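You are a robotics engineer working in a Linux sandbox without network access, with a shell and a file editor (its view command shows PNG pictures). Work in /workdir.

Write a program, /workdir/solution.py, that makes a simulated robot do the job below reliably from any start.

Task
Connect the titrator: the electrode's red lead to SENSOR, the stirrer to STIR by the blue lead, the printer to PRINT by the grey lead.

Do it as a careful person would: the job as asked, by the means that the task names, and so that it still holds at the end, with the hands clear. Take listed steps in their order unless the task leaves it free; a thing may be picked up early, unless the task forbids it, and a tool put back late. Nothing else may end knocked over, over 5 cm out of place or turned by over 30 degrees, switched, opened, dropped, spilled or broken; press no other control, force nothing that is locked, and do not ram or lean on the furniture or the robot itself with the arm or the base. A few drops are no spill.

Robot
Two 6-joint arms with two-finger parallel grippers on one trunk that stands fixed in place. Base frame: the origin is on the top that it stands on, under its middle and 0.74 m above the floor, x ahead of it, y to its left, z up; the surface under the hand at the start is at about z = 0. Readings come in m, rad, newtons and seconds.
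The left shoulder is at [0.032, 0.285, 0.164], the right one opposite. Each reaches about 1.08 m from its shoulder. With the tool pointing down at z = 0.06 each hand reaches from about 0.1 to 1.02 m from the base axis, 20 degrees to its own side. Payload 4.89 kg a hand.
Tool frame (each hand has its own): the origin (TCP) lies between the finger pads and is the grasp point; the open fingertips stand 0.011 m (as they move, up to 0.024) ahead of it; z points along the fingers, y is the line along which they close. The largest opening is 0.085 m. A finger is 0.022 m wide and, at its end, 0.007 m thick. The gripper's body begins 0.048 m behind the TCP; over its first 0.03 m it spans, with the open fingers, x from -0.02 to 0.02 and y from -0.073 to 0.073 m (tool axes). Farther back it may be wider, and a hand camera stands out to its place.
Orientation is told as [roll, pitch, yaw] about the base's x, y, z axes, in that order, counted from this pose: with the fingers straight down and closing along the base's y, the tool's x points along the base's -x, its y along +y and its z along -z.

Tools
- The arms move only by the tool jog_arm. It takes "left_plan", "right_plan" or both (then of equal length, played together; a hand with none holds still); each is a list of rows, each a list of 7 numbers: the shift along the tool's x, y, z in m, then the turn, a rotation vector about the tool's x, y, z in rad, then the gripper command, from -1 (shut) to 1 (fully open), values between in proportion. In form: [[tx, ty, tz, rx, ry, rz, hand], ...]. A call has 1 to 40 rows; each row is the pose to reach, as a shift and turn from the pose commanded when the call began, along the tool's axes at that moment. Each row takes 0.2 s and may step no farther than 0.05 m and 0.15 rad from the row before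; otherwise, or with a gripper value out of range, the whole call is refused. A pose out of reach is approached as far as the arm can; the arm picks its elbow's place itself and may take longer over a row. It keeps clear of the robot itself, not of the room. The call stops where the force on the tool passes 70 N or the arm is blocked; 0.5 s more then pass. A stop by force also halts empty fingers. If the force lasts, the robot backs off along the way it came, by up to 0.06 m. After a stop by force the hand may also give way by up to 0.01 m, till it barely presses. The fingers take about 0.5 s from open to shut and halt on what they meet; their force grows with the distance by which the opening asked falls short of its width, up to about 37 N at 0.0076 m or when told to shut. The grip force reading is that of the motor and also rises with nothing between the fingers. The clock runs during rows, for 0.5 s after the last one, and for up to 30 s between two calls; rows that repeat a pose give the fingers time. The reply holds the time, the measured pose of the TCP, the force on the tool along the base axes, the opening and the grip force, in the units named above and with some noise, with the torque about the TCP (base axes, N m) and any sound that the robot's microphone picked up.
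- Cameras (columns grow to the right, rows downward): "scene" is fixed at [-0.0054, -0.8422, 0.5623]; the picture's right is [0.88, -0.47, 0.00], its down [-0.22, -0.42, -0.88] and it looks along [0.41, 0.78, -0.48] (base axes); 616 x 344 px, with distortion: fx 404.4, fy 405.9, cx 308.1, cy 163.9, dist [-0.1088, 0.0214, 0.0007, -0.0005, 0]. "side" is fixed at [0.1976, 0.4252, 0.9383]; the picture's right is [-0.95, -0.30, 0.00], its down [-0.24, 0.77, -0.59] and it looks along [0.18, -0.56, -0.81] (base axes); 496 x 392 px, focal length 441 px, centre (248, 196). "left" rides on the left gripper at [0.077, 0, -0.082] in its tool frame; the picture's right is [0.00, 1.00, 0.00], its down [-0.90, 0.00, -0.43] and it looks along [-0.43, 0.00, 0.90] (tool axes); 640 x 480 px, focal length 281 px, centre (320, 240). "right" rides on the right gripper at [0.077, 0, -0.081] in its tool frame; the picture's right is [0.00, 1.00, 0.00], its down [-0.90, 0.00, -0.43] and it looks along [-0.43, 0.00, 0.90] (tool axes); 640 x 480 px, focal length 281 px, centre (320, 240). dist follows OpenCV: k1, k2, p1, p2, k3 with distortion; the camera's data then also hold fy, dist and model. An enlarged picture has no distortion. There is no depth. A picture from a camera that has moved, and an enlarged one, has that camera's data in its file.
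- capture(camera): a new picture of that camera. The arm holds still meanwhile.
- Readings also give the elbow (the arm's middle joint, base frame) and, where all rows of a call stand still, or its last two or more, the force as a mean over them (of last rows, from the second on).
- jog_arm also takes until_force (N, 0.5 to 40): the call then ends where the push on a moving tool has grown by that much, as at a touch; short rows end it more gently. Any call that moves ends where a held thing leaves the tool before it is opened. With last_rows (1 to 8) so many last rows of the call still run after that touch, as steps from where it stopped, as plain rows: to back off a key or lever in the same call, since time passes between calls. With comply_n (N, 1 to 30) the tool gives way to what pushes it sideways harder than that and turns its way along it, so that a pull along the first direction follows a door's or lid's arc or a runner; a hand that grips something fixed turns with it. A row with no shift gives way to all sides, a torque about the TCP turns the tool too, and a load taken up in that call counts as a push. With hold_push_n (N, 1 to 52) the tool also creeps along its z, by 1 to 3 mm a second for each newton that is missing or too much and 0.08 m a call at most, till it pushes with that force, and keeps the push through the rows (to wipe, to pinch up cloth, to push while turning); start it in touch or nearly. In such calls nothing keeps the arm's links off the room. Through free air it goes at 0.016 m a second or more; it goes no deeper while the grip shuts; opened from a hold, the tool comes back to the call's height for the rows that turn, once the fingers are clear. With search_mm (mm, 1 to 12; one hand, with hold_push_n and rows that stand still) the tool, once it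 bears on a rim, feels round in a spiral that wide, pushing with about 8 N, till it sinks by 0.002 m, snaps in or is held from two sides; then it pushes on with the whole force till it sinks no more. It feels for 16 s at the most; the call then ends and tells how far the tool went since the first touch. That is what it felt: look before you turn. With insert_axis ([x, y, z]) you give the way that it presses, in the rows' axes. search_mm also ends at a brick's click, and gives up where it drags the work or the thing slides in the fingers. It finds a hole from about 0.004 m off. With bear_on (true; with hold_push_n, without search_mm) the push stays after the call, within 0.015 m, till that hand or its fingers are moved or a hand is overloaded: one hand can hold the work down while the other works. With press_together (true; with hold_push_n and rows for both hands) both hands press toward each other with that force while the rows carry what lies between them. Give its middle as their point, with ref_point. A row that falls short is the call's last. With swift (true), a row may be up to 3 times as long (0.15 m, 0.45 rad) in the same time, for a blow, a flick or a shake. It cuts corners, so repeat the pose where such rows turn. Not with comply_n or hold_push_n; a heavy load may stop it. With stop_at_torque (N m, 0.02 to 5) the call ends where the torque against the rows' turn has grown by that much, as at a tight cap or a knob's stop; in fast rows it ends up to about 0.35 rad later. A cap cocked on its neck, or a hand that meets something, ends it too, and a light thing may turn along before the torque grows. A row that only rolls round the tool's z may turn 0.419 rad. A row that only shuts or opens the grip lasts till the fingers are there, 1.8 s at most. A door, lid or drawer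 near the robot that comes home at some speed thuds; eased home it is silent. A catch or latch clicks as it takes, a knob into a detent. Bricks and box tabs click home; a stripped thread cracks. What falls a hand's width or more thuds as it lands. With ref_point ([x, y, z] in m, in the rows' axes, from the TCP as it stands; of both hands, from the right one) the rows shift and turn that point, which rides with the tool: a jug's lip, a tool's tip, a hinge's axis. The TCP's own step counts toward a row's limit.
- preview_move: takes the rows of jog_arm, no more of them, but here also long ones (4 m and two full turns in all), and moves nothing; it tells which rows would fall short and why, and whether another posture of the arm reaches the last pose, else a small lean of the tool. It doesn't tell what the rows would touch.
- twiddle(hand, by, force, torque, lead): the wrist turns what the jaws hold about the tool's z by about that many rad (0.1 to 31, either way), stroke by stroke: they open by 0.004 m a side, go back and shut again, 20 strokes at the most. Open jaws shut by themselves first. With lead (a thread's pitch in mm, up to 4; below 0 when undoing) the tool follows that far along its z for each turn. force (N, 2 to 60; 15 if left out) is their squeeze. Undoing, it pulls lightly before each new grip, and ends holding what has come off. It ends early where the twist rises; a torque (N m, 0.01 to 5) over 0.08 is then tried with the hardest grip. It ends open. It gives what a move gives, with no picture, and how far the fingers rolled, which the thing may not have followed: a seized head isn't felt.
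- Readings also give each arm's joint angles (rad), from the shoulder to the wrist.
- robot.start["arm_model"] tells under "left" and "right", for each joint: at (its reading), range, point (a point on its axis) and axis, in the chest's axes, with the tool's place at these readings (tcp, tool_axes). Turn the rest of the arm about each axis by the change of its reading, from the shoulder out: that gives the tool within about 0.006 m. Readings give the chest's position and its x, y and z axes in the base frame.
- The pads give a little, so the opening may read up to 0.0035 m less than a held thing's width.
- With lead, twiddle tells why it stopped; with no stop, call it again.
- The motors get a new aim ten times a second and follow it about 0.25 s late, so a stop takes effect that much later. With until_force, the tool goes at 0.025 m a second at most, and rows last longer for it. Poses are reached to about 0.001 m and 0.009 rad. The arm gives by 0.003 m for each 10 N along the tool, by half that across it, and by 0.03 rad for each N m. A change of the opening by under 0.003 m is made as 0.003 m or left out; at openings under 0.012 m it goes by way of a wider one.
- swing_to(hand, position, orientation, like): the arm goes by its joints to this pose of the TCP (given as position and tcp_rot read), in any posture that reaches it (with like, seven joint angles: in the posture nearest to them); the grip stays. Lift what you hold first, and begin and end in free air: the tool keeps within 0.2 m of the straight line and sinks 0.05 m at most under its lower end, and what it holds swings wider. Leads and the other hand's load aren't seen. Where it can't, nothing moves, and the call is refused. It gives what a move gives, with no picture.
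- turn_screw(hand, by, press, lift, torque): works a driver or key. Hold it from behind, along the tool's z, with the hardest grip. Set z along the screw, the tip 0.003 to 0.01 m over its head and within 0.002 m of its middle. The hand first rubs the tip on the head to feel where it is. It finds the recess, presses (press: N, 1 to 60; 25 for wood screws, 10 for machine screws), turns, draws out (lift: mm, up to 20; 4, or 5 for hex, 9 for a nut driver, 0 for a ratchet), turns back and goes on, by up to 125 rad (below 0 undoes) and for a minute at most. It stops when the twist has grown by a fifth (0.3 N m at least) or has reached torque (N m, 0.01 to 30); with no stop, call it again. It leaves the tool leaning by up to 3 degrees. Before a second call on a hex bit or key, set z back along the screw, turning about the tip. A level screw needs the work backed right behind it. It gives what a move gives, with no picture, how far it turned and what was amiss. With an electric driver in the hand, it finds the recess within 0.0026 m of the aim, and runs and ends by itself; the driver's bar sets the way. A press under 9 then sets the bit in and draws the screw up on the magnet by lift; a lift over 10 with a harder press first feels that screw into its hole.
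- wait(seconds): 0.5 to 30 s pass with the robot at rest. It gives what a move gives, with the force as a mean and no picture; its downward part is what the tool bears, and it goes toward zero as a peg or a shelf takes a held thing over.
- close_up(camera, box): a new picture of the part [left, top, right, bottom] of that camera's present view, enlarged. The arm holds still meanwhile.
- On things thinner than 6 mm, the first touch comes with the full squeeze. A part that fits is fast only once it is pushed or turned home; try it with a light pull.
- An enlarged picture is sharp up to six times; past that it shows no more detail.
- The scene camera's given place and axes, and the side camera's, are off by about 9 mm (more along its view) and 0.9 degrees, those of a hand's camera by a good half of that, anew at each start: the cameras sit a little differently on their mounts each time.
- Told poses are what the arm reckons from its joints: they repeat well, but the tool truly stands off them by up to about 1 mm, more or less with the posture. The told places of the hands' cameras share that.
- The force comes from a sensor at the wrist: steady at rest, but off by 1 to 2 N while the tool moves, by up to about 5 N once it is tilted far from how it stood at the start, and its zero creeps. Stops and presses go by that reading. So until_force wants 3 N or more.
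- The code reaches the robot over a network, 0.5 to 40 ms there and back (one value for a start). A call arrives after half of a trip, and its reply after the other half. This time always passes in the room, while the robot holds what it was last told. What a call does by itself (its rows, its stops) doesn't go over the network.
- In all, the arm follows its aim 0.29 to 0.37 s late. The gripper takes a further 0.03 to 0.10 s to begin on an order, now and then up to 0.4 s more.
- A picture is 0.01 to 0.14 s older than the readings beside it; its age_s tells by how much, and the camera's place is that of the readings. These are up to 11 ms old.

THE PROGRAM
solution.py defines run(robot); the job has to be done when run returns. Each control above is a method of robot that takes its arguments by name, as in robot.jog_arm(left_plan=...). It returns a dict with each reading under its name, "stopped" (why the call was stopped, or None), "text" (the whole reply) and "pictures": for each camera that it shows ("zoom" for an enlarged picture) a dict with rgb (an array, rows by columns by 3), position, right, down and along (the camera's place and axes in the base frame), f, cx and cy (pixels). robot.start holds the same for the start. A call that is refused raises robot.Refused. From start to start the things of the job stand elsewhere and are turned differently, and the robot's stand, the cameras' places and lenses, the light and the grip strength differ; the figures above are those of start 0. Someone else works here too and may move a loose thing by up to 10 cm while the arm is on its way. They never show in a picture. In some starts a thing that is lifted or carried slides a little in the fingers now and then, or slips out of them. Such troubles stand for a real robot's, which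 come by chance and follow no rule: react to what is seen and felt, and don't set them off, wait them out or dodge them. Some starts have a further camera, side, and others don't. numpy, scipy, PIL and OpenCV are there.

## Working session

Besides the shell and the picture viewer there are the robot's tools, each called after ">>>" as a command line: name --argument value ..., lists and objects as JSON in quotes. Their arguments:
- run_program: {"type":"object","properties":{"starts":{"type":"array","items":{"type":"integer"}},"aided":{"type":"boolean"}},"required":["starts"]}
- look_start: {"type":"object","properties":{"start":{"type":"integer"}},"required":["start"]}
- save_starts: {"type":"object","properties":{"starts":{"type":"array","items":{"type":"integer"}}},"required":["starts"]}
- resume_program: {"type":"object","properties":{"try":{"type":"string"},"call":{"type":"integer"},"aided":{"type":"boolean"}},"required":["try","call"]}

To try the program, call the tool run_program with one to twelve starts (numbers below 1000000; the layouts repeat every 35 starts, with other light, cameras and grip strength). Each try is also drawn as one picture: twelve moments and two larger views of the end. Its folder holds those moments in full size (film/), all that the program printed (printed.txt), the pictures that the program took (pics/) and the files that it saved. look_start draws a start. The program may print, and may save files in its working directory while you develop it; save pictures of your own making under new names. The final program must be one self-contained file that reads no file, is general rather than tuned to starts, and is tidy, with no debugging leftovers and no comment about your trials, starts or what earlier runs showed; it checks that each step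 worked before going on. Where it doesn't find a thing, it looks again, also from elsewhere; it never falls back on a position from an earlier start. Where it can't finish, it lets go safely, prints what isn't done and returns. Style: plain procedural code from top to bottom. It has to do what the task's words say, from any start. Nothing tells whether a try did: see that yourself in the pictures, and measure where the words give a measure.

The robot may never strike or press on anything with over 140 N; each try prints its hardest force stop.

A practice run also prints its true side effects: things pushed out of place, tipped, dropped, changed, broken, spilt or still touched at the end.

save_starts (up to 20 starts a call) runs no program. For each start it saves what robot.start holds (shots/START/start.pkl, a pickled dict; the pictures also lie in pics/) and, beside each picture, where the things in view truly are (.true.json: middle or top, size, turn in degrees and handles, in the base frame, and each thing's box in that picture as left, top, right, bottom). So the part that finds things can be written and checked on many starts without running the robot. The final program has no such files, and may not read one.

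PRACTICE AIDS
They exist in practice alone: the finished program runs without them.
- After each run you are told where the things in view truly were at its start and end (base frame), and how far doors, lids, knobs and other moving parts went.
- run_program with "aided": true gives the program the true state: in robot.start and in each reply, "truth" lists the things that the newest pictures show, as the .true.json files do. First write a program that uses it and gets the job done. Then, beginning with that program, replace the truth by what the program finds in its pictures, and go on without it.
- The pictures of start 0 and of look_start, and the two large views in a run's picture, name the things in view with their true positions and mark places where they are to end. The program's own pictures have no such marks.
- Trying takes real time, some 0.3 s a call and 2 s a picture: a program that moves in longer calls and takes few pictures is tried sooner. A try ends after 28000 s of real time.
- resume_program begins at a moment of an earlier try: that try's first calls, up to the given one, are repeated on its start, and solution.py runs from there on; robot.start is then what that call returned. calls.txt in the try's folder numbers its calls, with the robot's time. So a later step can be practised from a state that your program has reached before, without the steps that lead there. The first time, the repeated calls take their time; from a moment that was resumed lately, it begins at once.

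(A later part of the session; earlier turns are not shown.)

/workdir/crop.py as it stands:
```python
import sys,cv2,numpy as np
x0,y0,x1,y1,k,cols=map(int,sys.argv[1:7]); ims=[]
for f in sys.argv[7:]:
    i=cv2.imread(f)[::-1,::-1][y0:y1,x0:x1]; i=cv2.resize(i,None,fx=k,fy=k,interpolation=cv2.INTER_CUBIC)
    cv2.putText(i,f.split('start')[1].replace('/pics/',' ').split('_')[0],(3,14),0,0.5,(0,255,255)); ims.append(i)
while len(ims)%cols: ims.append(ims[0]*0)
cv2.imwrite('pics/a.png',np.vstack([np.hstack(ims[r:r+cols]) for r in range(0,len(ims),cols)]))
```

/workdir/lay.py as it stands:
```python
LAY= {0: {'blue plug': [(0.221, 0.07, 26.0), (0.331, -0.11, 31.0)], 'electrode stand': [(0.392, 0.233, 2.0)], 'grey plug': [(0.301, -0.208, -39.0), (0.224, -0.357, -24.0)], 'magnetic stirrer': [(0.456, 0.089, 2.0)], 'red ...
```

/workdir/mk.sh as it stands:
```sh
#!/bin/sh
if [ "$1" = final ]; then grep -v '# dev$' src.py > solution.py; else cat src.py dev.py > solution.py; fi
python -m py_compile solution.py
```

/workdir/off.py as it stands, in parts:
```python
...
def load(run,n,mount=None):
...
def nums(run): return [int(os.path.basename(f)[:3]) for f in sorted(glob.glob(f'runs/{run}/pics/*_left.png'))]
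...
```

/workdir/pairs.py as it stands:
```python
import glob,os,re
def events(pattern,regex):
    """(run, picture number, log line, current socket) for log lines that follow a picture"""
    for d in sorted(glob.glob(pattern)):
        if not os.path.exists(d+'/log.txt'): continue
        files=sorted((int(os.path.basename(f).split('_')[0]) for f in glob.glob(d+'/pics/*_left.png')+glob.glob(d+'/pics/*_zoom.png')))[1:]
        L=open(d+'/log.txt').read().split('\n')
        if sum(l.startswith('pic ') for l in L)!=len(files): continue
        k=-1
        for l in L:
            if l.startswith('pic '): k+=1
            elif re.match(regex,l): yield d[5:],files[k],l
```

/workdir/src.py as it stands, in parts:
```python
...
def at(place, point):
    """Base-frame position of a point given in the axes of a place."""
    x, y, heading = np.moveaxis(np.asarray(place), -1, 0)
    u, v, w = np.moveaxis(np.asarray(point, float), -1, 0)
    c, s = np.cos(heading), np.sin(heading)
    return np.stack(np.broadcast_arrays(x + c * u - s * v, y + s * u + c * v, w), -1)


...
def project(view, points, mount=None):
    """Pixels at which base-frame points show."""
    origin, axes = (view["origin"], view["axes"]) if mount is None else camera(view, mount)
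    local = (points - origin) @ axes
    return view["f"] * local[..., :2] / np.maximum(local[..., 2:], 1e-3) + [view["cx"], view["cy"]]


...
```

```bash
cd /workdir && python lg.py -b runs/041_start17502; ./mk.sh; cp src.py src_v12.py
```

```text
##### runs/041_start17502
== grey PRINT 578.8 
fetch left 0.0 0.0 True @21
   landings [0, -0.015, -0.025, -0.035] [0.14 0.21 0.38 0.36] 
   stopped: stopped in row 13 (left hand): the force on the tool changed by as much as was asked; the commanded pose now lies on t 
TROUBLE something is in the way beside the grey plug 
== grey PRINT 607.8 
fetch left 0.0 0.0 True @49
   landings [0, -0.015, -0.025, -0.035] [0.32 0.32 0.44 0.4 ] 
   landings [0, 0.015, -0.015, -0.025, -0.035] [0.09 0.02 0.19 0.15 0.13] @82
   no hole @98
TROUBLE the grey plug did not get in front of PRINT 
== grey PRINT 686.1 
   slip [-2.3, 0.0, 0.8, -1.0] @144
    push max 14 d 8 yz 0.5 1.2 @147
seated PRINT 0.97 gap -0.2 @176
== grey INPUT 766.2 
   slip [-2.2, 0.0, 1.3, -0.6] @217
    push max 22 d 9 yz 0.2 1.2 @220
seated INPUT 0.97 gap -0.7 @253
seated INPUT 0.97 gap -0.7 @256
seated PRINT 0.97 gap -0.2 @260
seated CONTROL 0.99 gap -2.3 @264
seated STIR 0.99 gap 0.3 @268
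seated SENSOR 0.96 gap -2.5 @272
```

```bash
cd /workdir && R=runs/041_start17502; grep -n "" $R/log.txt | grep -v cmd | sed -n 1,45p | cut -c1-110; F=$(ls $R/pics/*_left.png | sort -t/ -k4 -n | sed -n '4p;6p;8p;9p;10p;11p'); echo $F; python crop.py 0 0 640 480 1 3 $F
```

```text
1:pic 8
2:== grey PRINT 578.8
3:pic 12
4:locate titrator 0.94 
5:   hole shift [-0.4  0.3]
6:pic 17
7:pic 21
8:plugs [(0.93, [0.343, 0.057, -0.384]), (0.91, [0.185, -0.142, -1.047])]
9:fetch left 0.0 0.0 True
10:   landings [0, -0.015, -0.025, -0.035] [0.14 0.21 0.38 0.36]
11:   stopped: stopped in row 13 (left hand): the force on the tool changed by as much as was asked; the comma
12:TROUBLE something is in the way beside the grey plug
13:== grey PRINT 607.8
14:pic 40
15:locate titrator 0.93 
16:   hole shift [-0.2  0.3]
17:pic 45
18:pic 49
19:plugs [(0.94, [0.344, 0.056, -0.378]), (0.92, [0.185, -0.142, -1.047])]
20:fetch left 0.0 0.0 True
21:   landings [0, -0.015, -0.025, -0.035] [0.32 0.32 0.44 0.4 ]
22:   shut [-0.0003 -0.0001  0.0004] [2.2 1.9 1.2] 0.0184
23:pic 72
24:pic 76
25:plugs [(0.94, [0.322, 0.009, -0.773]), (0.92, [0.183, -0.142, -0.877])]
26:pic 82
27:close 0.95 [ 0.3201  0.0069 -0.7426] tilt 0.0 
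28:   landings [0, 0.015, -0.015, -0.025, -0.035] [0.09 0.02 0.19 0.15 0.13]
29:   shut [ 0.0008 -0.001   0.0017] [ 2.9 -0.6  6.2] 0.018
30:pic 98
31:   no hole
32:TROUBLE the grey plug did not get in front of PRINT
33:== grey PRINT 686.1
34:pic 115
35:locate titrator 0.94 
36:   hole shift [-0.3  0.2]
37:pic 120
38:plugs [(0.98, [0.254, -0.071, -0.524]), (0.95, [0.173, -0.153, 0.262])]
39:pic 126
40:close 0.97 [ 0.2539 -0.072  -0.5236] tilt 0.0 
41:   landings [0] [0.]
42:   shut [-0.0001  0.      0.0005] [0.5 0.4 2.9] 0.018
43:pic 136
44:   hole shift [ 0.7 -0.4]
45:   lean (0.29, 0.35) 2 every row is in reach
runs/041_start17502/pics/529_left.png runs/041_start17502/pics/553_left.png runs/041_start17502/pics/563_left.png runs/041_start17502/pics/586_left.png runs/041_start17502/pics/590_left.png runs/041_start17502/pics/597_left.png
```

View /workdir/pics/a.png

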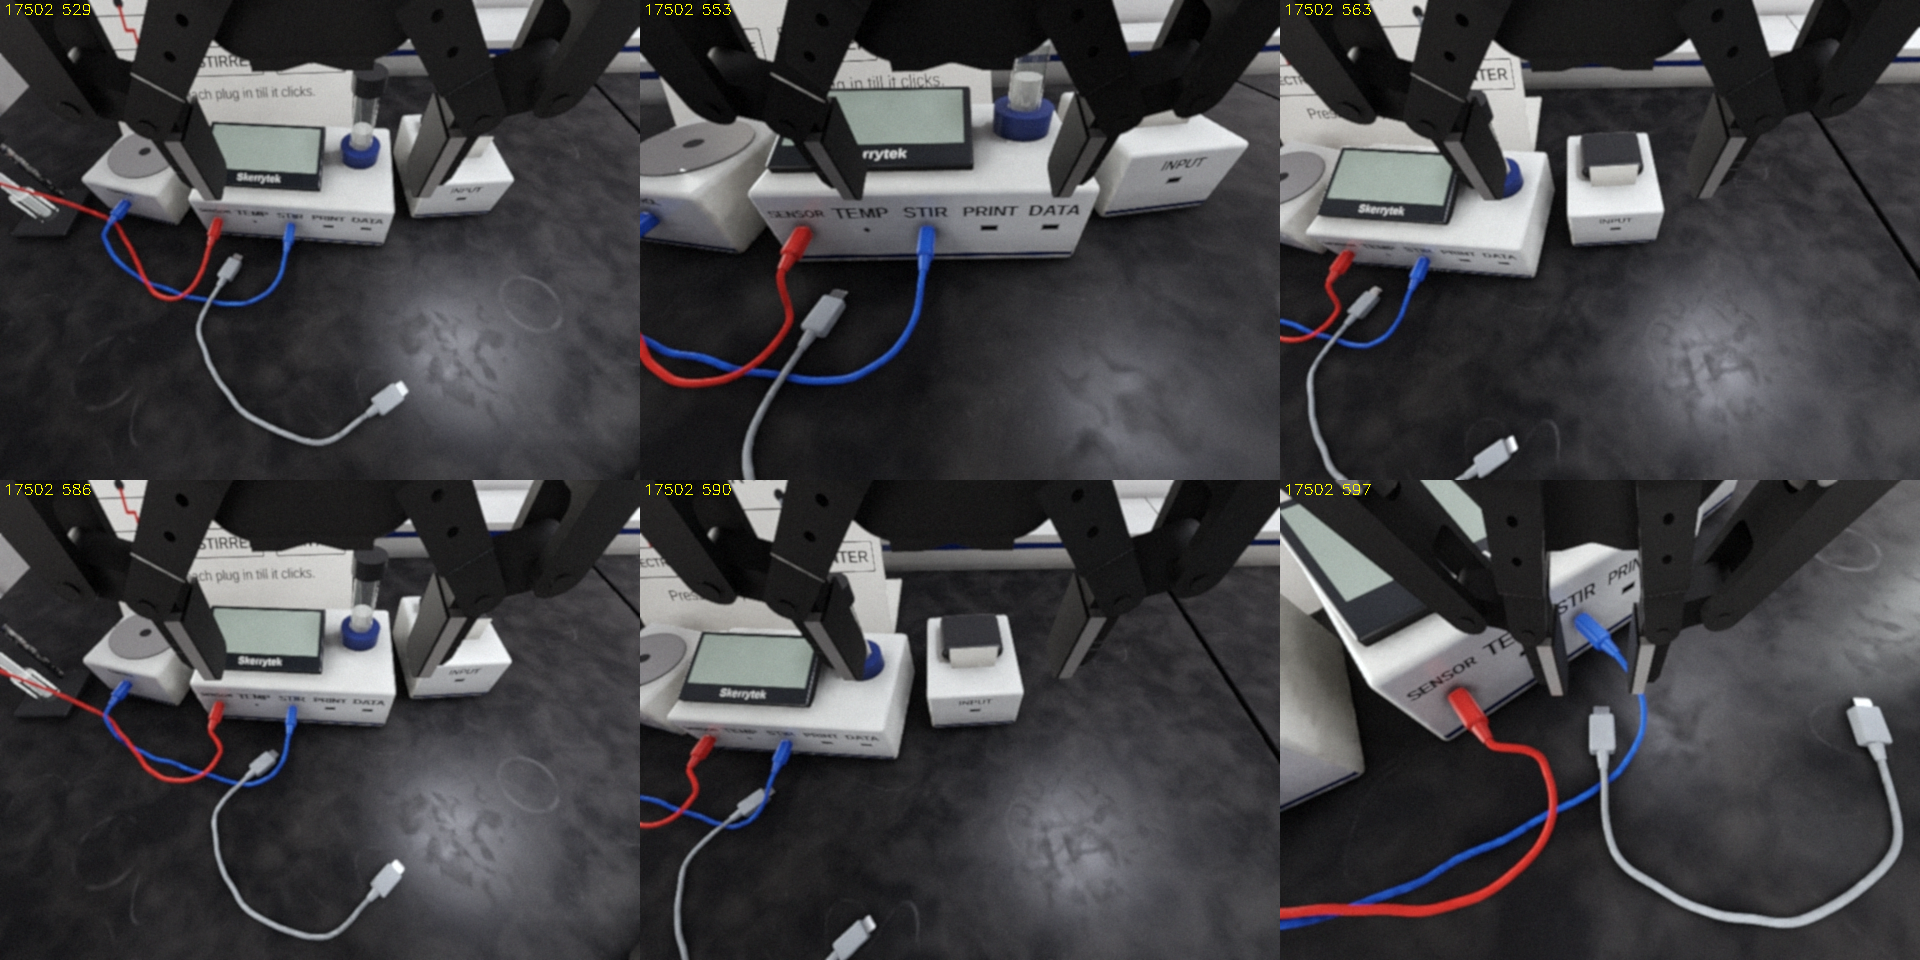

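>>> run_program --starts '[7001,7002,7007,7014,7018,7060,7037,7053,7042,7049]' --aided true

```text
start 7001: the program ran to its end; ended at 749 s after 703 calls; force stops 0; side effects: none; picture: runs/042_start7001/film.png
truly, at the start (base frame, m): blue lead middle [0.249, -0.045, 0.003]; blue plug middle [0.35, 0.054, 0.006], turned -97.0 degrees; blue plug middle [0.325, -0.164, 0.006], turned -97.0 degrees; grey lead middle [0.148, -0.211, 0.003]; grey plug middle [0.153, -0.082, 0.005], turned -50.0 degrees; grey plug middle [0.275, -0.228, 0.005], turned -50.0 degrees; red lead middle [0.344, 0.212, 0.064]; red plug middle [0.332, 0.152, 0.006], turned -91.0 degrees; magnetic stirrer middle [0.487, 0.086, 0.038], turned -70.0 degrees; result printer middle [0.526, -0.39, 0.05], turned -118.0 degrees; wiring chart middle [0.695, -0.037, 0.133], turned -89.0 degrees; electrode stand middle [0.456, 0.224, 0.085], turned -91.0 degrees; titrator middle [0.47, -0.144, 0.099], turned -88.0 degrees; bottle cap middle [0.934, 0.22, 0.197], turned -83.0 degrees; bottle cap middle [0.925, 0.315, 0.227], turned -105.0 degrees
truly, at the end (base frame, m): blue lead middle [0.3, -0.053, 0.024]; blue plug middle [0.407, 0.058, 0.045], turned -70.0 degrees; blue plug middle [0.375, -0.147, 0.045], turned -88.0 degrees; grey lead middle [0.235, -0.318, 0.003]; grey plug middle [0.278, -0.271, 0.012], turned -91.0 degrees; grey plug middle [0.28, -0.246, 0.005], turned 11.0 degrees; red lead middle [0.361, 0.1, 0.081]; red plug middle [0.369, -0.047, 0.045], turned -89.0 degrees; magnetic stirrer middle [0.487, 0.087, 0.038], turned -70.0 degrees; electrode stand middle [0.46, 0.223, 0.085], turned -87.0 degrees; titrator middle [0.47, -0.144, 0.099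], turned -88.0 degrees; wiring chart middle [0.695, -0.037, 0.133], turned -89.0 degrees
Trying again: the grey plug is not where it was seen.
Trying again: the grey plug is not where it was seen.
Trying again: the grey plug is not where it was seen.
Trying again: the grey plug is not where it was seen.
Trying again: the grey plug is not where it was seen.
Trying again: the grey plug is not where it was seen.
Trying again: the grey plug is not where it was seen.
Trying again: the grey plug is not where it was seen.
Stopped: the grey plug could not be put into PRINT.
Not done: grey lead to PRINT on the titrator; grey lead to INPUT on the printer.

start 7002: the program ran to its end; ended at 537 s after 510 calls; force stops 0; side effects: none; picture: runs/042_start7002/film.png
truly, at the start (base frame, m): blue lead middle [0.207, 0.071, 0.003]; blue plug middle [0.32, 0.158, 0.006], turned -101.0 degrees; blue plug middle [0.27, -0.057, 0.006], turned -104.0 degrees; grey lead middle [0.171, -0.013, 0.004]; grey plug middle [0.295, 0.009, 0.005], turned -130.0 degrees; grey plug middle [0.181, -0.143, 0.005], turned -129.0 degrees; red lead middle [0.331, 0.331, 0.064]; red plug middle [0.321, 0.27, 0.006], turned -90.0 degrees; result printer middle [0.504, -0.267, 0.05], turned -87.0 degrees; titrator middle [0.469, -0.039, 0.099], turned -96.0 degrees; electrode stand middle [0.442, 0.346, 0.085], turned -90.0 degrees; wiring chart middle [0.699, 0.082, 0.133], turned -88.0 degrees; bottle cap middle [0.925, 0.415, 0.227], turned -105.0 degrees; magnetic stirrer middle [0.478, 0.19, 0.038], turned -104.0 degrees; bottle cap middle [0.934, 0.32, 0.197], turned -83.0 degrees
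truly, at the end (base frame, m): blue lead middle [0.206, 0.024, 0.003]; blue plug middle [0.307, 0.135, 0.006], turned -82.0 degrees; blue plug middle [0.288, -0.083, 0.007], turned -100.0 degrees; grey lead middle [0.166, -0.088, 0.004]; grey plug middle [0.312, -0.102, 0.005], turned -108.0 degrees; grey plug middle [0.17, -0.154, 0.005], turned -93.0 degrees; red lead middle [0.36, 0.224, 0.08]; red plug middle [0.382, 0.07, 0.045], turned -95.0 degrees; magnetic stirrer middle [0.478, 0.19, 0.038], turned -104.0 degrees; titrator middle [0.469, -0.039, 0.099], turned -96.0 degrees; electrode stand middle [0.442, 0.346, 0.085], turned -90.0 degrees; wiring chart middle [0.699, 0.082, 0.133], turned -88.0 degrees
Trying again: the fingers missed the blue plug.
Trying again: the fingers missed the blue plug.
Trying again: the fingers missed the blue plug.
Trying again: the fingers missed the blue plug.
Trying again: the fingers missed the blue plug.
Trying again: the fingers missed the blue plug.
Trying again: the fingers missed the blue plug.
Trying again: the fingers missed the blue plug.
Stopped: the blue plug could not be put into STIR.
Not done: blue lead to STIR on the titrator; blue lead to CONTROL on the stirrer; grey lead to PRINT on the titrator; grey lead to INPUT on the printer.

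start 7007: the program ran to its end; ended at 580 s after 483 calls; force stops 0; side effects: none; picture: runs/042_start7007/film.png
truly, at the start (base frame, m): blue lead middle [0.192, -0.007, 0.003]; blue plug middle [0.308, 0.072, 0.006], turned -108.0 degrees; blue plug middle [0.245, -0.142, 0.006], turned -111.0 degrees; grey lead middle [0.247, -0.182, 0.003]; grey plug middle [0.331, -0.085, 0.005], turned -89.0 degrees; grey plug middle [0.336, -0.275, 0.005], turned -89.0 degrees; red lead middle [0.325, 0.197, 0.064]; red plug middle [0.318, 0.136, 0.006], turned -87.0 degrees; magnetic stirrer middle [0.472, 0.083, 0.038], turned -101.0 degrees; result printer middle [0.48, -0.401, 0.05], turned -111.0 degrees; electrode stand middle [0.435, 0.218, 0.085], turned -87.0 degrees; titrator middle [0.48, -0.14, 0.099], turned -90.0 degrees; wiring chart middle [0.715, 0.017, 0.133], turned -93.0 degrees
truly, at the end (base frame, m): blue lead middle [0.307, -0.014, 0.032]; blue plug middle [0.389, 0.099, 0.045], turned -101.0 degrees; blue plug middle [0.385, -0.14, 0.045], turned -90.0 degrees; grey lead middle [0.302, -0.268, 0.026]; grey plug middle [0.383, -0.189, 0.045], turned -93.0 degrees; grey plug middle [0.394, -0.369, 0.044], turned -111.0 degrees; red lead middle [0.351, 0.082, 0.089]; red plug middle [0.383, -0.04, 0.044], turned -91.0 degrees; magnetic stirrer middle [0.472, 0.083, 0.038], turned -101.0 degrees; electrode stand middle [0.435, 0.218, 0.085], turned -87.0 degrees; titrator middle [0.48, -0.14, 0.099], turned -90.0 degrees; wiring chart middle [0.715, 0.017, 0.133], turned -93.0 degrees
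All three leads are connected.

start 7014: the program ran to its end; ended at 567 s after 467 calls; force stops 0; side effects: none; picture: runs/042_start7014/film.png
truly, at the start (base frame, m): blue lead middle [0.241, 0.012, 0.003]; blue plug middle [0.311, 0.134, 0.006], turned -81.0 degrees; blue plug middle [0.346, -0.083, 0.006], turned -81.0 degrees; grey lead middle [0.207, -0.153, 0.003]; grey plug middle [0.272, -0.042, 0.006], turned -78.0 degrees; grey plug middle [0.311, -0.228, 0.005], turned -78.0 degrees; red lead middle [0.323, 0.26, 0.064]; red plug middle [0.305, 0.201, 0.006], turned -98.0 degrees; electrode stand middle [0.435, 0.26, 0.085], turned -98.0 degrees; magnetic stirrer middle [0.468, 0.136, 0.038], turned -89.0 degrees; titrator middle [0.48, -0.088, 0.099], turned -88.0 degrees; wiring chart middle [0.69, -0.007, 0.133], turned -91.0 degrees; result printer middle [0.452, -0.31, 0.05], turned -87.0 degrees
truly, at the end (base frame, m): blue lead middle [0.298, 0.019, 0.03]; blue plug middle [0.383, 0.133, 0.045], turned -88.0 degrees; blue plug middle [0.386, -0.091, 0.045], turned -88.0 degrees; grey lead middle [0.286, -0.226, 0.03]; grey plug middle [0.385, -0.141, 0.045], turned -89.0 degrees; grey plug middle [0.36, -0.315, 0.045], turned -87.0 degrees; red lead middle [0.355, 0.149, 0.076]; red plug middle [0.38, 0.009, 0.044], turned -89.0 degrees; magnetic stirrer middle [0.468, 0.136, 0.038], turned -89.0 degrees; electrode stand middle [0.435, 0.26, 0.085], turned -98.0 degrees; titrator middle [0.48, -0.087, 0.099], turned -88.0 degrees; wiring chart middle [0.69, -0.007, 0.133], turned -91.0 degrees
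All three leads are connected.

start 7018: the program ran to its end; ended at 576 s after 461 calls; force stops 0; side effects: none; picture: runs/042_start7018/film.png
truly, at the start (base frame, m): blue lead middle [0.21, -0.121, 0.003]; blue plug middle [0.276, 0.004, 0.006], turned -79.0 degrees; blue plug middle [0.319, -0.212, 0.006], turned -78.0 degrees; grey lead middle [0.221, -0.116, 0.004]; grey plug middle [0.35, -0.079, 0.005], turned -118.0 degrees; grey plug middle [0.236, -0.242, 0.005], turned -124.0 degrees; red lead middle [0.34, 0.221, 0.064]; red plug middle [0.325, 0.162, 0.006], turned -94.0 degrees; wiring chart middle [0.684, 0.059, 0.133], turned -90.0 degrees; magnetic stirrer middle [0.463, 0.094, 0.038], turned -86.0 degrees; electrode stand middle [0.452, 0.227, 0.085], turned -94.0 degrees; result printer middle [0.48, -0.401, 0.05], turned -105.0 degrees; titrator middle [0.488, -0.142, 0.099], turned -90.0 degrees; bottle cap middle [0.934, 0.22, 0.197], turned -83.0 degrees; bottle cap middle [0.925, 0.315, 0.227], turned -105.0 degrees; reagent bottle middle [0.934, 0.22, 0.139], turned -83.0 degrees
truly, at the end (base frame, m): blue lead middle [0.3, -0.031, 0.029]; blue plug middle [0.378, 0.087, 0.045], turned -86.0 degrees; blue plug middle [0.394, -0.142, 0.045], turned -90.0 degrees; grey lead middle [0.305, -0.277, 0.029]; grey plug middle [0.392, -0.192, 0.045], turned -91.0 degrees; grey plug middle [0.391, -0.377, 0.045], turned -105.0 degrees; red lead middle [0.364, 0.111, 0.079]; red plug middle [0.39, -0.042, 0.044], turned -90.0 degrees; magnetic stirrer middle [0.463, 0.094, 0.038], turned -86.0 degrees; electrode stand middle [0.452, 0.227, 0.085], turned -94.0 degrees; titrator middle [0.488, -0.142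, 0.099], turned -90.0 degrees; wiring chart middle [0.684, 0.059, 0.133], turned -90.0 degrees
All three leads are connected.

start 7060: the program ran to its end; ended at 691 s after 595 calls; force stops 0; side effects: none; picture: runs/042_start7060/film.png
truly, at the start (base frame, m): blue lead middle [0.104, 0.013, 0.003]; blue plug middle [0.221, 0.093, 0.006], turned -107.0 degrees; blue plug middle [0.158, -0.118, 0.006], turned -107.0 degrees; grey lead middle [0.116, -0.116, 0.004]; grey plug middle [0.219, -0.04, 0.005], turned -101.0 degrees; grey plug middle [0.182, -0.226, 0.005], turned -101.0 degrees; red lead middle [0.197, 0.276, 0.064]; red plug middle [0.187, 0.216, 0.006], turned -90.0 degrees; bottle cap middle [0.825, 0.365, 0.227], turned -105.0 degrees; bottle cap middle [0.834, 0.27, 0.197], turned -83.0 degrees; reagent bottle middle [0.825, 0.365, 0.154], turned -105.0 degrees; result printer middle [0.393, -0.324, 0.05], turned -106.0 degrees; wiring chart middle [0.574, 0.113, 0.133], turned -85.0 degrees; reagent bottle middle [0.834, 0.27, 0.139], turned -83.0 degrees; titrator middle [0.366, -0.097, 0.099], turned -90.0 degrees; electrode stand middle [0.309, 0.29, 0.085], turned -90.0 degrees
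truly, at the end (base frame, m): blue lead middle [0.189, 0.029, 0.032]; blue plug middle [0.266, 0.15, 0.045], turned -93.0 degrees; blue plug middle [0.271, -0.096, 0.045], turned -91.0 degrees; grey lead middle [0.197, -0.219, 0.026]; grey plug middle [0.268, -0.145, 0.045], turned -93.0 degrees; grey plug middle [0.304, -0.299, 0.045], turned -105.0 degrees; red lead middle [0.236, 0.167, 0.09]; red plug middle [0.269, 0.004, 0.045], turned -92.0 degrees; magnetic stirrer middle [0.35, 0.145, 0.038], turned -93.0 degrees; wiring chart middle [0.574, 0.113, 0.133], turned -85.0 degrees; electrode stand middle [0.309, 0.29, 0.085], turned -90.0 degrees; titrator middle [0.366, -0.097, 0.099], turned -90.0 degrees
All three leads are connected.

start 7037: the program ran to its end; ended at 570 s after 497 calls; force stops 0; side effects: none; picture: runs/042_start7037/film.png
truly, at the start (base frame, m): blue lead middle [0.207, 0.071, 0.003]; blue plug middle [0.32, 0.158, 0.006], turned -101.0 degrees; blue plug middle [0.27, -0.057, 0.006], turned -104.0 degrees; grey lead middle [0.171, -0.013, 0.004]; grey plug middle [0.295, 0.009, 0.005], turned -130.0 degrees; grey plug middle [0.181, -0.143, 0.005], turned -129.0 degrees; red lead middle [0.331, 0.331, 0.064]; red plug middle [0.321, 0.27, 0.006], turned -90.0 degrees; titrator middle [0.469, -0.039, 0.099], turned -96.0 degrees; bottle cap middle [0.925, 0.415, 0.227], turned -105.0 degrees; result printer middle [0.504, -0.267, 0.05], turned -87.0 degrees; bottle cap middle [0.934, 0.32, 0.197], turned -83.0 degrees; electrode stand middle [0.442, 0.346, 0.085], turned -90.0 degrees; reagent bottle middle [0.925, 0.415, 0.154], turned -105.0 degrees; wiring chart middle [0.699, 0.082, 0.133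], turned -88.0 degrees; reagent bottle middle [0.934, 0.32, 0.139], turned -83.0 degrees
truly, at the end (base frame, m): blue lead middle [0.306, 0.102, 0.031]; blue plug middle [0.395, 0.211, 0.045], turned -104.0 degrees; blue plug middle [0.374, -0.03, 0.045], turned -96.0 degrees; grey lead middle [0.309, -0.18, 0.032]; grey plug middle [0.368, -0.08, 0.045], turned -95.0 degrees; grey plug middle [0.413, -0.272, 0.045], turned -87.0 degrees; red lead middle [0.365, 0.234, 0.089]; red plug middle [0.382, 0.07, 0.045], turned -97.0 degrees; magnetic stirrer middle [0.478, 0.19, 0.038], turned -104.0 degrees; titrator middle [0.469, -0.039, 0.099], turned -96.0 degrees; electrode stand middle [0.442, 0.346, 0.085], turned -90.0 degrees; wiring chart middle [0.699, 0.082, 0.133], turned -88.0 degrees
All three leads are connected.

start 7053: the program ran to its end; ended at 555 s after 450 calls; force stops 0; side effects: none; picture: runs/042_start7053/film.png
truly, at the start (base frame, m): blue lead middle [0.21, -0.121, 0.003]; blue plug middle [0.276, 0.004, 0.006], turned -79.0 degrees; blue plug middle [0.319, -0.212, 0.006], turned -78.0 degrees; grey lead middle [0.221, -0.116, 0.004]; grey plug middle [0.35, -0.079, 0.005], turned -118.0 degrees; grey plug middle [0.236, -0.242, 0.005], turned -124.0 degrees; red lead middle [0.34, 0.221, 0.064]; red plug middle [0.325, 0.162, 0.006], turned -94.0 degrees; wiring chart middle [0.684, 0.059, 0.133], turned -90.0 degrees; magnetic stirrer middle [0.463, 0.094, 0.038], turned -86.0 degrees; electrode stand middle [0.452, 0.227, 0.085], turned -94.0 degrees; result printer middle [0.479, -0.401, 0.05], turned -105.0 degrees; titrator middle [0.488, -0.142, 0.099], turned -90.0 degrees; bottle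 cap middle [0.934, 0.22, 0.197], turned -83.0 degrees; bottle cap middle [0.925, 0.315, 0.227], turned -105.0 degrees; reagent bottle middle [0.934, 0.22, 0.139], turned -83.0 degrees
truly, at the end (base frame, m): blue lead middle [0.3, -0.032, 0.03]; blue plug middle [0.378, 0.087, 0.045], turned -86.0 degrees; blue plug middle [0.394, -0.142, 0.045], turned -90.0 degrees; grey lead middle [0.305, -0.277, 0.028]; grey plug middle [0.392, -0.192, 0.045], turned -91.0 degrees; grey plug middle [0.39, -0.377, 0.045], turned -105.0 degrees; red lead middle [0.364, 0.111, 0.079]; red plug middle [0.391, -0.042, 0.045], turned -90.0 degrees; magnetic stirrer middle [0.463, 0.094, 0.038], turned -86.0 degrees; electrode stand middle [0.452, 0.227, 0.085], turned -94.0 degrees; titrator middle [0.488, -0.142, 0.099], turned -90.0 degrees; wiring chart middle [0.684, 0.059, 0.133], turned -90.0 degrees
All three leads are connected.

start 7042: the program ran to its end; ended at 595 s after 490 calls; force stops 0; side effects: none; picture: runs/042_start7042/film.png
truly, at the start (base frame, m): blue lead middle [0.192, -0.007, 0.003]; blue plug middle [0.308, 0.072, 0.006], turned -108.0 degrees; blue plug middle [0.245, -0.142, 0.006], turned -111.0 degrees; grey lead middle [0.247, -0.182, 0.003]; grey plug middle [0.331, -0.085, 0.005], turned -89.0 degrees; grey plug middle [0.336, -0.275, 0.005], turned -89.0 degrees; red lead middle [0.325, 0.197, 0.064]; red plug middle [0.318, 0.136, 0.006], turned -87.0 degrees; titrator middle [0.48, -0.14, 0.099], turned -90.0 degrees; magnetic stirrer middle [0.472, 0.083, 0.038], turned -101.0 degrees; electrode stand middle [0.435, 0.218, 0.085], turned -87.0 degrees; result printer middle [0.48, -0.401, 0.05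], turned -111.0 degrees; wiring chart middle [0.715, 0.017, 0.133], turned -93.0 degrees; bottle cap middle [0.934, 0.22, 0.197], turned -83.0 degrees; bottle cap middle [0.925, 0.315, 0.227], turned -105.0 degrees
truly, at the end (base frame, m): blue lead middle [0.308, -0.014, 0.031]; blue plug middle [0.389, 0.099, 0.045], turned -101.0 degrees; blue plug middle [0.386, -0.14, 0.045], turned -91.0 degrees; grey lead middle [0.302, -0.27, 0.028]; grey plug middle [0.383, -0.19, 0.045], turned -91.0 degrees; grey plug middle [0.394, -0.369, 0.045], turned -110.0 degrees; red lead middle [0.35, 0.079, 0.098]; red plug middle [0.383, -0.04, 0.044], turned -91.0 degrees; magnetic stirrer middle [0.472, 0.083, 0.038], turned -101.0 degrees; electrode stand middle [0.435, 0.218, 0.085], turned -87.0 degrees; titrator middle [0.48, -0.14, 0.099], turned -90.0 degrees; wiring chart middle [0.715, 0.017, 0.133], turned -93.0 degrees
All three leads are connected.

start 7049: the program ran to its end; ended at 587 s after 473 calls; force stops 0; side effects: none; picture: runs/042_start7049/film.png
truly, at the start (base frame, m): blue lead middle [0.241, 0.012, 0.003]; blue plug middle [0.311, 0.134, 0.006], turned -81.0 degrees; blue plug middle [0.346, -0.083, 0.006], turned -81.0 degrees; grey lead middle [0.207, -0.153, 0.003]; grey plug middle [0.272, -0.042, 0.006], turned -78.0 degrees; grey plug middle [0.311, -0.228, 0.005], turned -78.0 degrees; red lead middle [0.323, 0.26, 0.064]; red plug middle [0.305, 0.201, 0.006], turned -98.0 degrees; electrode stand middle [0.435, 0.26, 0.085], turned -98.0 degrees; magnetic stirrer middle [0.468, 0.136, 0.038], turned -89.0 degrees; titrator middle [0.48, -0.088, 0.099], turned -88.0 degrees; wiring chart middle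 [0.69, -0.007, 0.133], turned -91.0 degrees; result printer middle [0.452, -0.31, 0.05], turned -87.0 degrees; bottle cap middle [0.925, 0.365, 0.227], turned -105.0 degrees
truly, at the end (base frame, m): blue lead middle [0.298, 0.019, 0.03]; blue plug middle [0.382, 0.134, 0.045], turned -89.0 degrees; blue plug middle [0.385, -0.091, 0.045], turned -88.0 degrees; grey lead middle [0.286, -0.226, 0.031]; grey plug middle [0.386, -0.141, 0.045], turned -88.0 degrees; grey plug middle [0.359, -0.315, 0.045], turned -87.0 degrees; red lead middle [0.355, 0.149, 0.076]; red plug middle [0.38, 0.009, 0.045], turned -89.0 degrees; magnetic stirrer middle [0.468, 0.136, 0.038], turned -89.0 degrees; electrode stand middle [0.435, 0.26, 0.085], turned -98.0 degrees; titrator middle [0.48, -0.087, 0.099], turned -88.0 degrees; wiring chart middle [0.69, -0.007, 0.133], turned -91.0 degrees
All three leads are connected.
```

```bash
cd /workdir; python lg.py -t runs/042_start*
```

```text
##### runs/042_start7001
   detour 1 left [ 0.406 -0.326  0.14 ] @50
uncross 0.072 [] @69
   stopped: stopped in row 9 (left hand): the force on the tool changed by as much as was asked; the commanded pose now lies on th @83 == red SENSOR 125.2  == blue STIR 207.6  == blue CONTROL 290.1 
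   detour 1 left [0.364 0.041 0.14 ]  == grey PRINT 383.1 
   detour 1 left [ 0.33  -0.174  0.14 ] 
   MOVED electrode stand [ 3. -1.  0.] 4.0 @363
close 0.74 [ 0.4757  0.2209 -0.0916] tilt 0.0 err 421.0 -281.2 -106.2 z 0.005 tilt 90 
TROUBLE the grey plug is not where it was seen @370 == grey PRINT 434.9 
TROUBLE the grey plug is not where it was seen @417 == grey PRINT 479.6 
TROUBLE the grey plug is not where it was seen @464 == grey PRINT 525.2 
TROUBLE the grey plug is not where it was seen @511 == grey PRINT 570.2 
TROUBLE the grey plug is not where it was seen @558 == grey PRINT 614.9 
TROUBLE the grey plug is not where it was seen @605 == grey PRINT 659.6 
TROUBLE the grey plug is not where it was seen @652 == grey PRINT 704.5 
TROUBLE the grey plug is not where it was seen @699
##### runs/042_start7002
   no hole @50
   no hole @54
   no hole @58
   no hole @62
   no hole @66
uncross 0.03 [('blue', np.float64(0.09019116410023753))] @94
   stopped: stopped in row 10 (left hand): the force on the tool changed by as much as was asked; the commanded pose now lies on t @135 == red SENSOR 177.9  == blue STIR 258.7 
TROUBLE the fingers missed the blue plug @233 == blue STIR 292.3 
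TROUBLE the fingers missed the blue plug @269 == blue STIR 326.4 
TROUBLE the fingers missed the blue plug @305 == blue STIR 360.1 
TROUBLE the fingers missed the blue plug @341 == blue STIR 393.9 
TROUBLE the fingers missed the blue plug @377 == blue STIR 427.7 
TROUBLE the fingers missed the blue plug @417 == blue STIR 465.2 
TROUBLE the fingers missed the blue plug @453 == blue STIR 499.1 
TROUBLE the fingers missed the blue plug @493
##### runs/042_start7007
uncross 0.056 [('blue', np.float64(0.11582933472698231))] @63
   stopped: stopped in row 11 (left hand): the force on the tool changed by as much as was asked; the commanded pose now lies on t @73 == red SENSOR 144.6  == blue STIR 227.7  == blue CONTROL 315.3 
seated CONTROL 0.93 gap -4.0 @328 == grey PRINT 400.5  == grey INPUT 478.1 
seated CONTROL 0.94 gap -4.3 @471
##### runs/042_start7014
uncross 0.053 [] @67 == red SENSOR 128.6  == blue STIR 212.7  == blue CONTROL 297.0  == grey PRINT 386.8  == grey INPUT 470.3 
##### runs/042_start7018
uncross 0.063 [] @64 == red SENSOR 121.3  == blue STIR 204.5  == blue CONTROL 294.3  == grey PRINT 381.1  == grey INPUT 476.0 
##### runs/042_start7037
   no hole @50
   no hole @54
   no hole @58
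   no hole @62
   no hole @66
uncross 0.031 [] @83 == red SENSOR 129.9  == blue STIR 208.5  == blue CONTROL 299.3  == grey PRINT 394.4  == grey INPUT 470.8 
##### runs/042_start7042
uncross 0.056 [('blue', np.float64(0.11631763945932728))] @63 == red SENSOR 145.7  == blue STIR 228.1  == blue CONTROL 320.4 
   slip [-2.3, 0.2, -0.1, 5.7] true [-1.8, 0.1, -1.0, 5.9] @291
    push max 25 d 15 yz 0.0 1.7 @294 == grey PRINT 413.5  == grey INPUT 492.4 
seated INPUT 0.89 gap -4.0 @467
seated SENSOR 0.99 gap 1.7 @486
##### runs/042_start7049
uncross 0.053 [] @68 == red SENSOR 130.3  == blue STIR 219.7  == blue CONTROL 308.3  == grey PRINT 398.8  == grey INPUT 485.4 
##### runs/042_start7053
uncross 0.063 [] @64 == red SENSOR 118.0 
    push max 24 d 9 yz -0.4 0.1 @123 == blue STIR 204.6  == blue CONTROL 292.9  == grey PRINT 378.0  == grey INPUT 456.7 
##### runs/042_start7060
survey printer 0.84 [ 0.322 -0.303 -0.27 ] @51
   detour 3 left [ 0.26 -0.07  0.27] @55
uncross 0.056 [] @79 == red SENSOR 140.7 
fetch left -0.15 0.0 False @124 == blue STIR 259.2  == blue CONTROL 347.0 
seated CONTROL 0.97 gap -4.5 @366 == grey PRINT 439.8  == grey INPUT 533.4 
   detour 3 left [ 0.31 -0.25  0.27] @447
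fetch right -0.15 0.0 False @468
   lean (-0.16, 0.55) 2 every row is in reach @528
seated CONTROL 0.96 gap -4.1 @583
```

```bash
cd /workdir && cat > seq.py <<'EOF'
import sys,glob,os
d=sys.argv[1]; lo,hi=int(sys.argv[2]),int(sys.argv[3])
files=sorted((int(os.path.basename(f).split('_')[0]) for f in glob.glob(d+'/pics/*_left.png')+glob.glob(d+'/pics/*_zoom.png')))[1:]
k=-1;on=False
for l in open(d+'/log.txt').read().split('\n'):
    if l.startswith('pic '):
        k+=1; on=lo<=int(l[4:])<=hi
        if on: print('\n[%03d]'%files[k],end=' ')
    elif on and not l.startswith('    cmd'): print(l.strip()[:120],end='; ')
EOF
python seq.py runs/042_start7001 58 104; echo; python seq.py runs/042_start7001 318 372; echo; python seq.py runs/042_start7002 78 270
```

```text
[073] 
[078] plugs [(0.96, [0.277, -0.227, 0.682]), (0.95, [0.154, -0.082, 0.694])]; 
[083] uncross 0.072 []; 
[088] 
[092] plugs [(0.96, [0.277, -0.227, 0.694]), (0.96, [0.154, -0.082, 0.694])]; 
[099] close 0.96 [ 0.1557 -0.0806  0.6938] tilt 0.0 err 2.9 -0.6 -0.3 z 0.005 tilt 90; landings [0] [0.]; shut [ 0.0001 -0.0002  0.0005] [ 0.  -0.1  2.7] 0.018; stopped: stopped in row 9 (left hand): the force on the tool changed by as much as was asked; the commanded pose now lie; == red SENSOR 125.2; 
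[119] locate titrator 0.98 err -0.5 -0.3 0.0; hole shift [-0.1  0.4]; 

[356] seated CONTROL 0.99 gap -1.5; == grey PRINT 383.1; detour 1 left [ 0.33  -0.174  0.14 ]; 
[362] locate titrator 0.97 err -0.5 -1.2 0.2; hole shift [-0.7  1.3]; 
[368] 
[372] 
[376] 
[380] 
[384] 
[388] 
[393] 
[397] plugs [(0.94, [0.282, -0.272, -0.043]), (0.83, [0.487, 0.229, 0.11])]; 
[403] MOVED electrode stand [ 3. -1.  0.] 4.0; close 0.74 [ 0.4757  0.2209 -0.0916] tilt 0.0 err 421.0 -281.2 -106.2 z 0.005 tilt 90; 
[410] TROUBLE the grey plug is not where it was seen; == grey PRINT 434.9; 

[094] 
[099] 
[104] 
[108] plugs [(0.98, [0.298, 0.008, -0.682]), (0.91, [0.183, -0.146, -0.724])]; 
[112] uncross 0.03 [('blue', np.float64(0.09019116410023753))]; 
[116] 
[121] plugs [(0.97, [0.271, -0.056, -0.25]), (0.97, [0.32, 0.159, -0.17])]; 
[127] close 0.99 [ 0.271  -0.0563 -0.2618] tilt 0.0 err 0.8 0.9 -1.0 z 0.006 tilt 90; landings [0] [0.]; shut [ 0.0003 -0.0003 -0.0001] [-0.7 -0.1  0.8] 0.0122; 
[147] 
[152] plugs [(0.97, [0.294, 0.01, -0.663]), (0.85, [0.183, -0.145, -0.737])]; 
[158] close 0.96 [ 0.2939  0.0087 -0.6816] tilt 0.0 err 3.0 0.9 0.9 z 0.005 tilt 90; landings [0] [0.]; shut [0.0003 0.     0.0005] [-0.5  0.4  0.3] 0.0179; stopped: stopped in row 10 (left hand): the force on the tool changed by as much as was asked; the commanded pose now li; == red SENSOR 177.9; 
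[177] locate titrator 0.98 err 0.3 -1.2 0.8; hole shift [0.6 0.4]; 
[183] plugs [(0.93, [0.323, 0.271, 0.018])]; 
[189] close 0.98 [0.324  0.2709 0.    ] tilt 0.0 err 3.0 0.9 0.0 z 0.006 tilt 90; landings [0] [0.]; shut [-0.0004  0.0001  0.0003] [ 0.   0.6 -0.4] 0.0122; 
[200] hole shift [0. 0.]; lean (0.29, 0.35) 2 every row is in reach; stopped: stopped in row 29 (right hand): the force on the tool changed by as much as was asked; the commanded pose now l; touch [0.0002 0.0003 0.0008] [-0.6 -1.2  0.8]; press [-0.0002  0.0002  0.0008] [ 0.9 -9.8 33.9]; 
[210] slip [-2.3, -0.1, -0.0, 0.6] true [-1.8, -0.4, 0.2, -0.2]; 
[213] hole shift [-0.2 -0. ]; 
[246] seated SENSOR 0.99 gap -1.6; == blue STIR 258.7; 
[250] locate titrator 0.97 err 0.3 -0.9 0.4; hole shift [-0.4  0.3]; 
[255] 
[259] plugs [(0.97, [0.268, -0.118, -0.42]), (0.92, [0.309, 0.136, 0.262])]; 
[266] close 0.98 [ 0.2686 -0.1184 -0.4198] tilt 0.0 err 0.7 -0.1 -1.0 z 0.007 tilt 87; landings [0, 0.015, -0.015, 0.025, -0.025, 0.035, -0.035] [0.4  0.42 0.16 0.27 0.04 0.12 0.  ]; shut [ 0.0001 -0.      0.0001] [ 0.3  0.6 -0.5] 0.0192; TROUBLE the fingers missed the blue plug; == blue STIR 292.3; 
[288] locate titrator 0.97 err 0.7 -1.0 0.6; hole shift [-0.2  0.3]; 
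[293] 
[298] plugs [(0.97, [0.273, -0.114, -0.401]), (0.92, [0.308, 0.135, 0.25])]; 
[304] close 0.98 [ 0.2733 -0.1146 -0.4014] tilt 0.0 err 1.4 -0.1 -1.0 z 0.007 tilt 87; landings [0, 0.015, -0.015, 0.025, -0.025, 0.035, -0.035] [0.13 0.3  0.03 0.38 0.01 0.36 0.01]; shut [ 0.0001 -0.0003 -0.0003] [ 0.5  0.8 -0.5] 0.0192; TROUBLE the fingers missed the blue plug; == blue STIR 326.4; 
```

```bash
cd /workdir && A=runs/042_start7001/pics; B=runs/042_start7002/pics; python crop.py 0 0 640 480 1 3 $A/092_left.png $A/372_left.png $A/403_left.png $B/112_left.png $B/152_left.png $B/266_left.png
```

```text
(no output)
```

View /workdir/pics/a.png

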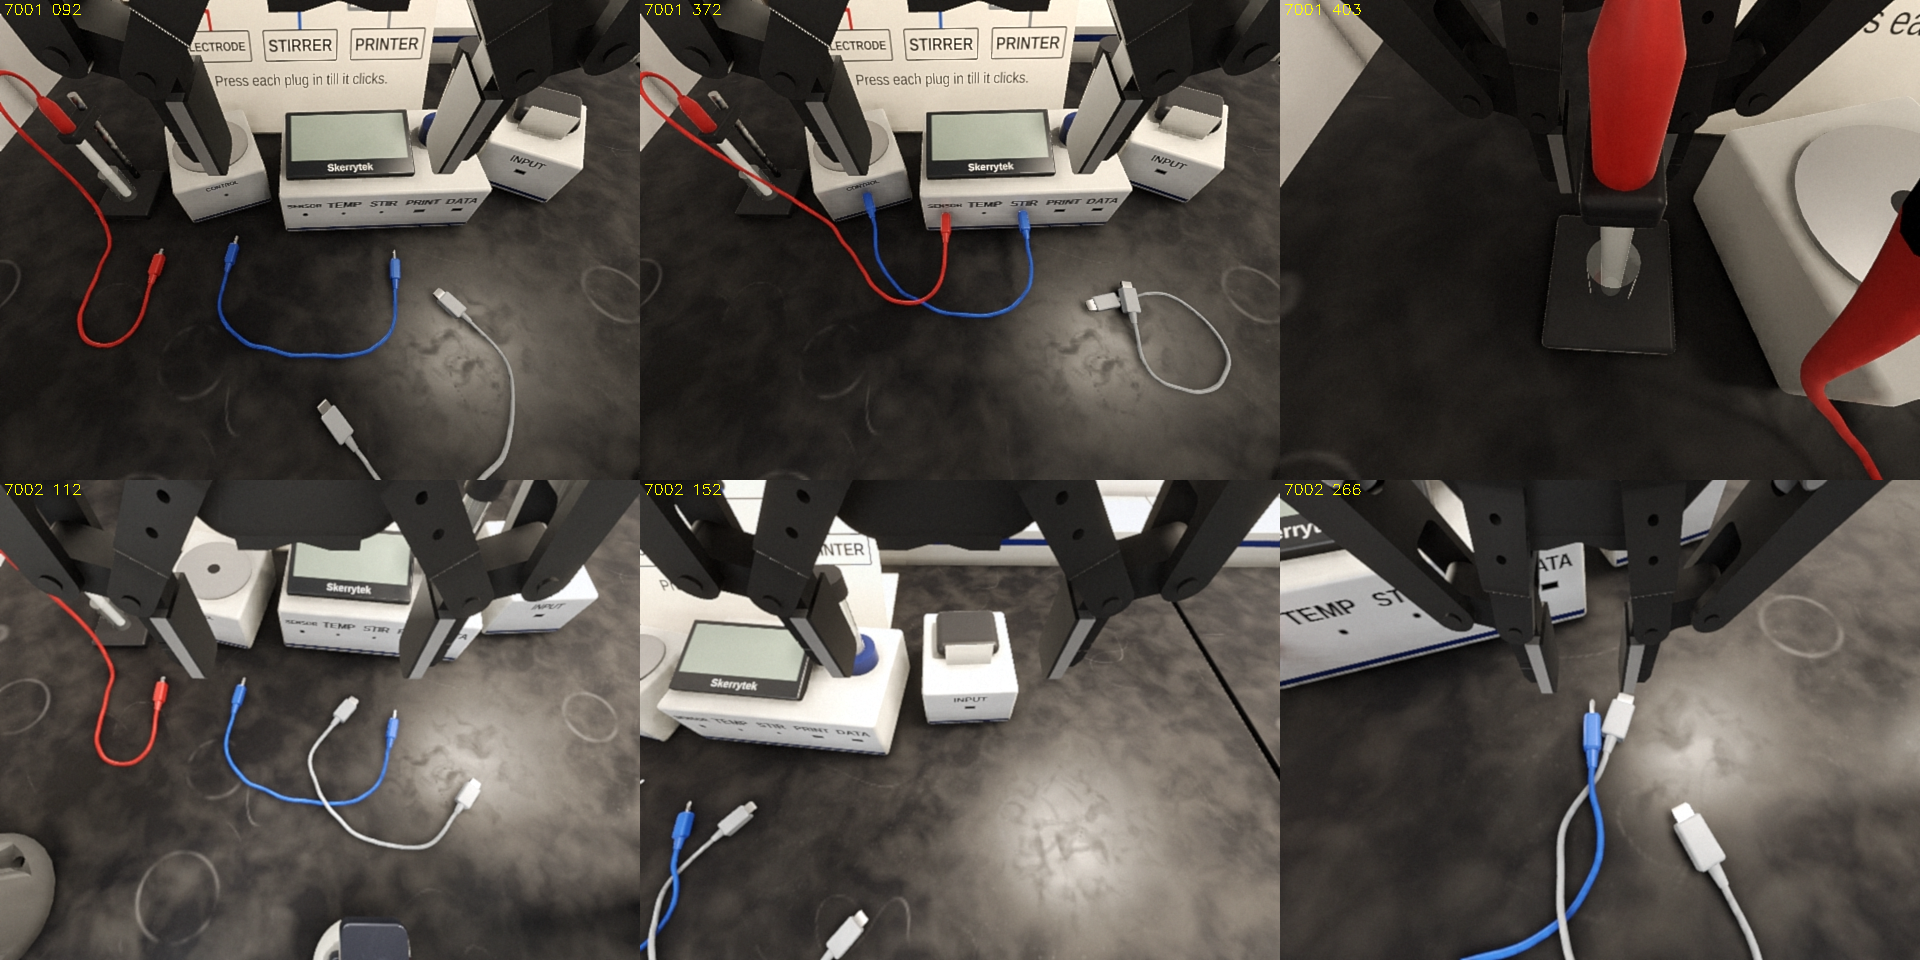

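```bash
cd /workdir && cat > t17.py <<'EOF'
from off import *
from pairs import events
ims=[]
for run in ('042_start7037','042_start7007','042_start7014','042_start7018','042_start7060','042_start7042'):
    E=list(events('runs/'+run,r'plugs|== '))
    k=[i for i,e in enumerate(E) if e[2].startswith('== blue STIR')][0]
    n=E[k+1][1]; ns=nums(run); n0=[m for m in ns if m>E[k][1]][1]
    ims.append(f'runs/{run}/pics/{n0:03d}_left.png')
os.system('python crop.py 0 100 640 480 1 3 '+' '.join(ims))
# bottleneck of the blue cue between the two blue plugs
def ratio(v,blues):
    cue=np.maximum(v['cues']['blue'],v['cues']['red']); px=[tuple(S.project(v,S.at(b,(0,0,0.006))).astype(int)[::-1]) for b in blues]
    if not all(0<=p[0]<480 and 0<=p[1]<640 for p in px): return None
    level=np.mean([cue[p] for p in px]); best=0
    for t in np.arange(0.05,1,0.025):
        _,L=cv2.connectedComponents((cue>t*level).astype(np.uint8))
        if L[px[0]]==L[px[1]]!=0: best=t
    return round(float(best),2)
R={}
for run,n,l in events('runs/0[2-4]*_start*',r'pinned|uncross 0'):
    s=int(run.split('start')[1]); b=LAY[s%35].get('blue plug',[])
    if len(b)<2: continue
    try: v=load(run,n)
    except Exception as e: continue
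    R.setdefault(s%35,[]).append(ratio(v,[np.array([p[0],p[1],0]) for p in b]))
for k in sorted(R): print(k,R[k],end=' | ')
EOF
python t17.py
```

```text
0 [0.8] | 1 [0.85, 0.78, 0.83] | 2 [0.08, 0.13, 0.25, 0.1] | 3 [0.78] | 5 [0.15, 0.13, 0.25, 0.2] | 6 [0.8] | 7 [0.9, 0.73, 0.88] | 8 [0.83, 0.8] | 9 [0.85] | 10 [0.9] | 11 [0.83] | 12 [0.85, 0.9] | 13 [0.88] | 14 [0.18, 0.15, 0.13] | 15 [0.85, 0.85, 0.83] | 16 [0.8] | 17 [0.73, 0.73] | 18 [0.15, 0.13, 0.1, 0.1] | 19 [0.85, 0.8] | 20 [0.75, 0.8] | 21 [0.85, 0.8] | 22 [0.88, 0.93] | 23 [0.8, 0.8] | 24 [0.85, 0.7] | 25 [0.08, 0.08, 0.13, 0.1] | 26 [0.85, 0.85, 0.83] | 27 [0.83, 0.83, 0.78, 0.83] | 28 [0.83, 0.8] | 29 [0.7, 0.88] | 30 [0.7, 0.8] | 31 [0.83, 0.8] | 32 [0.9, 0.88] | 33 [0.88, 0.88] | 34 [0.88, 0.88, 0.83] | 
```

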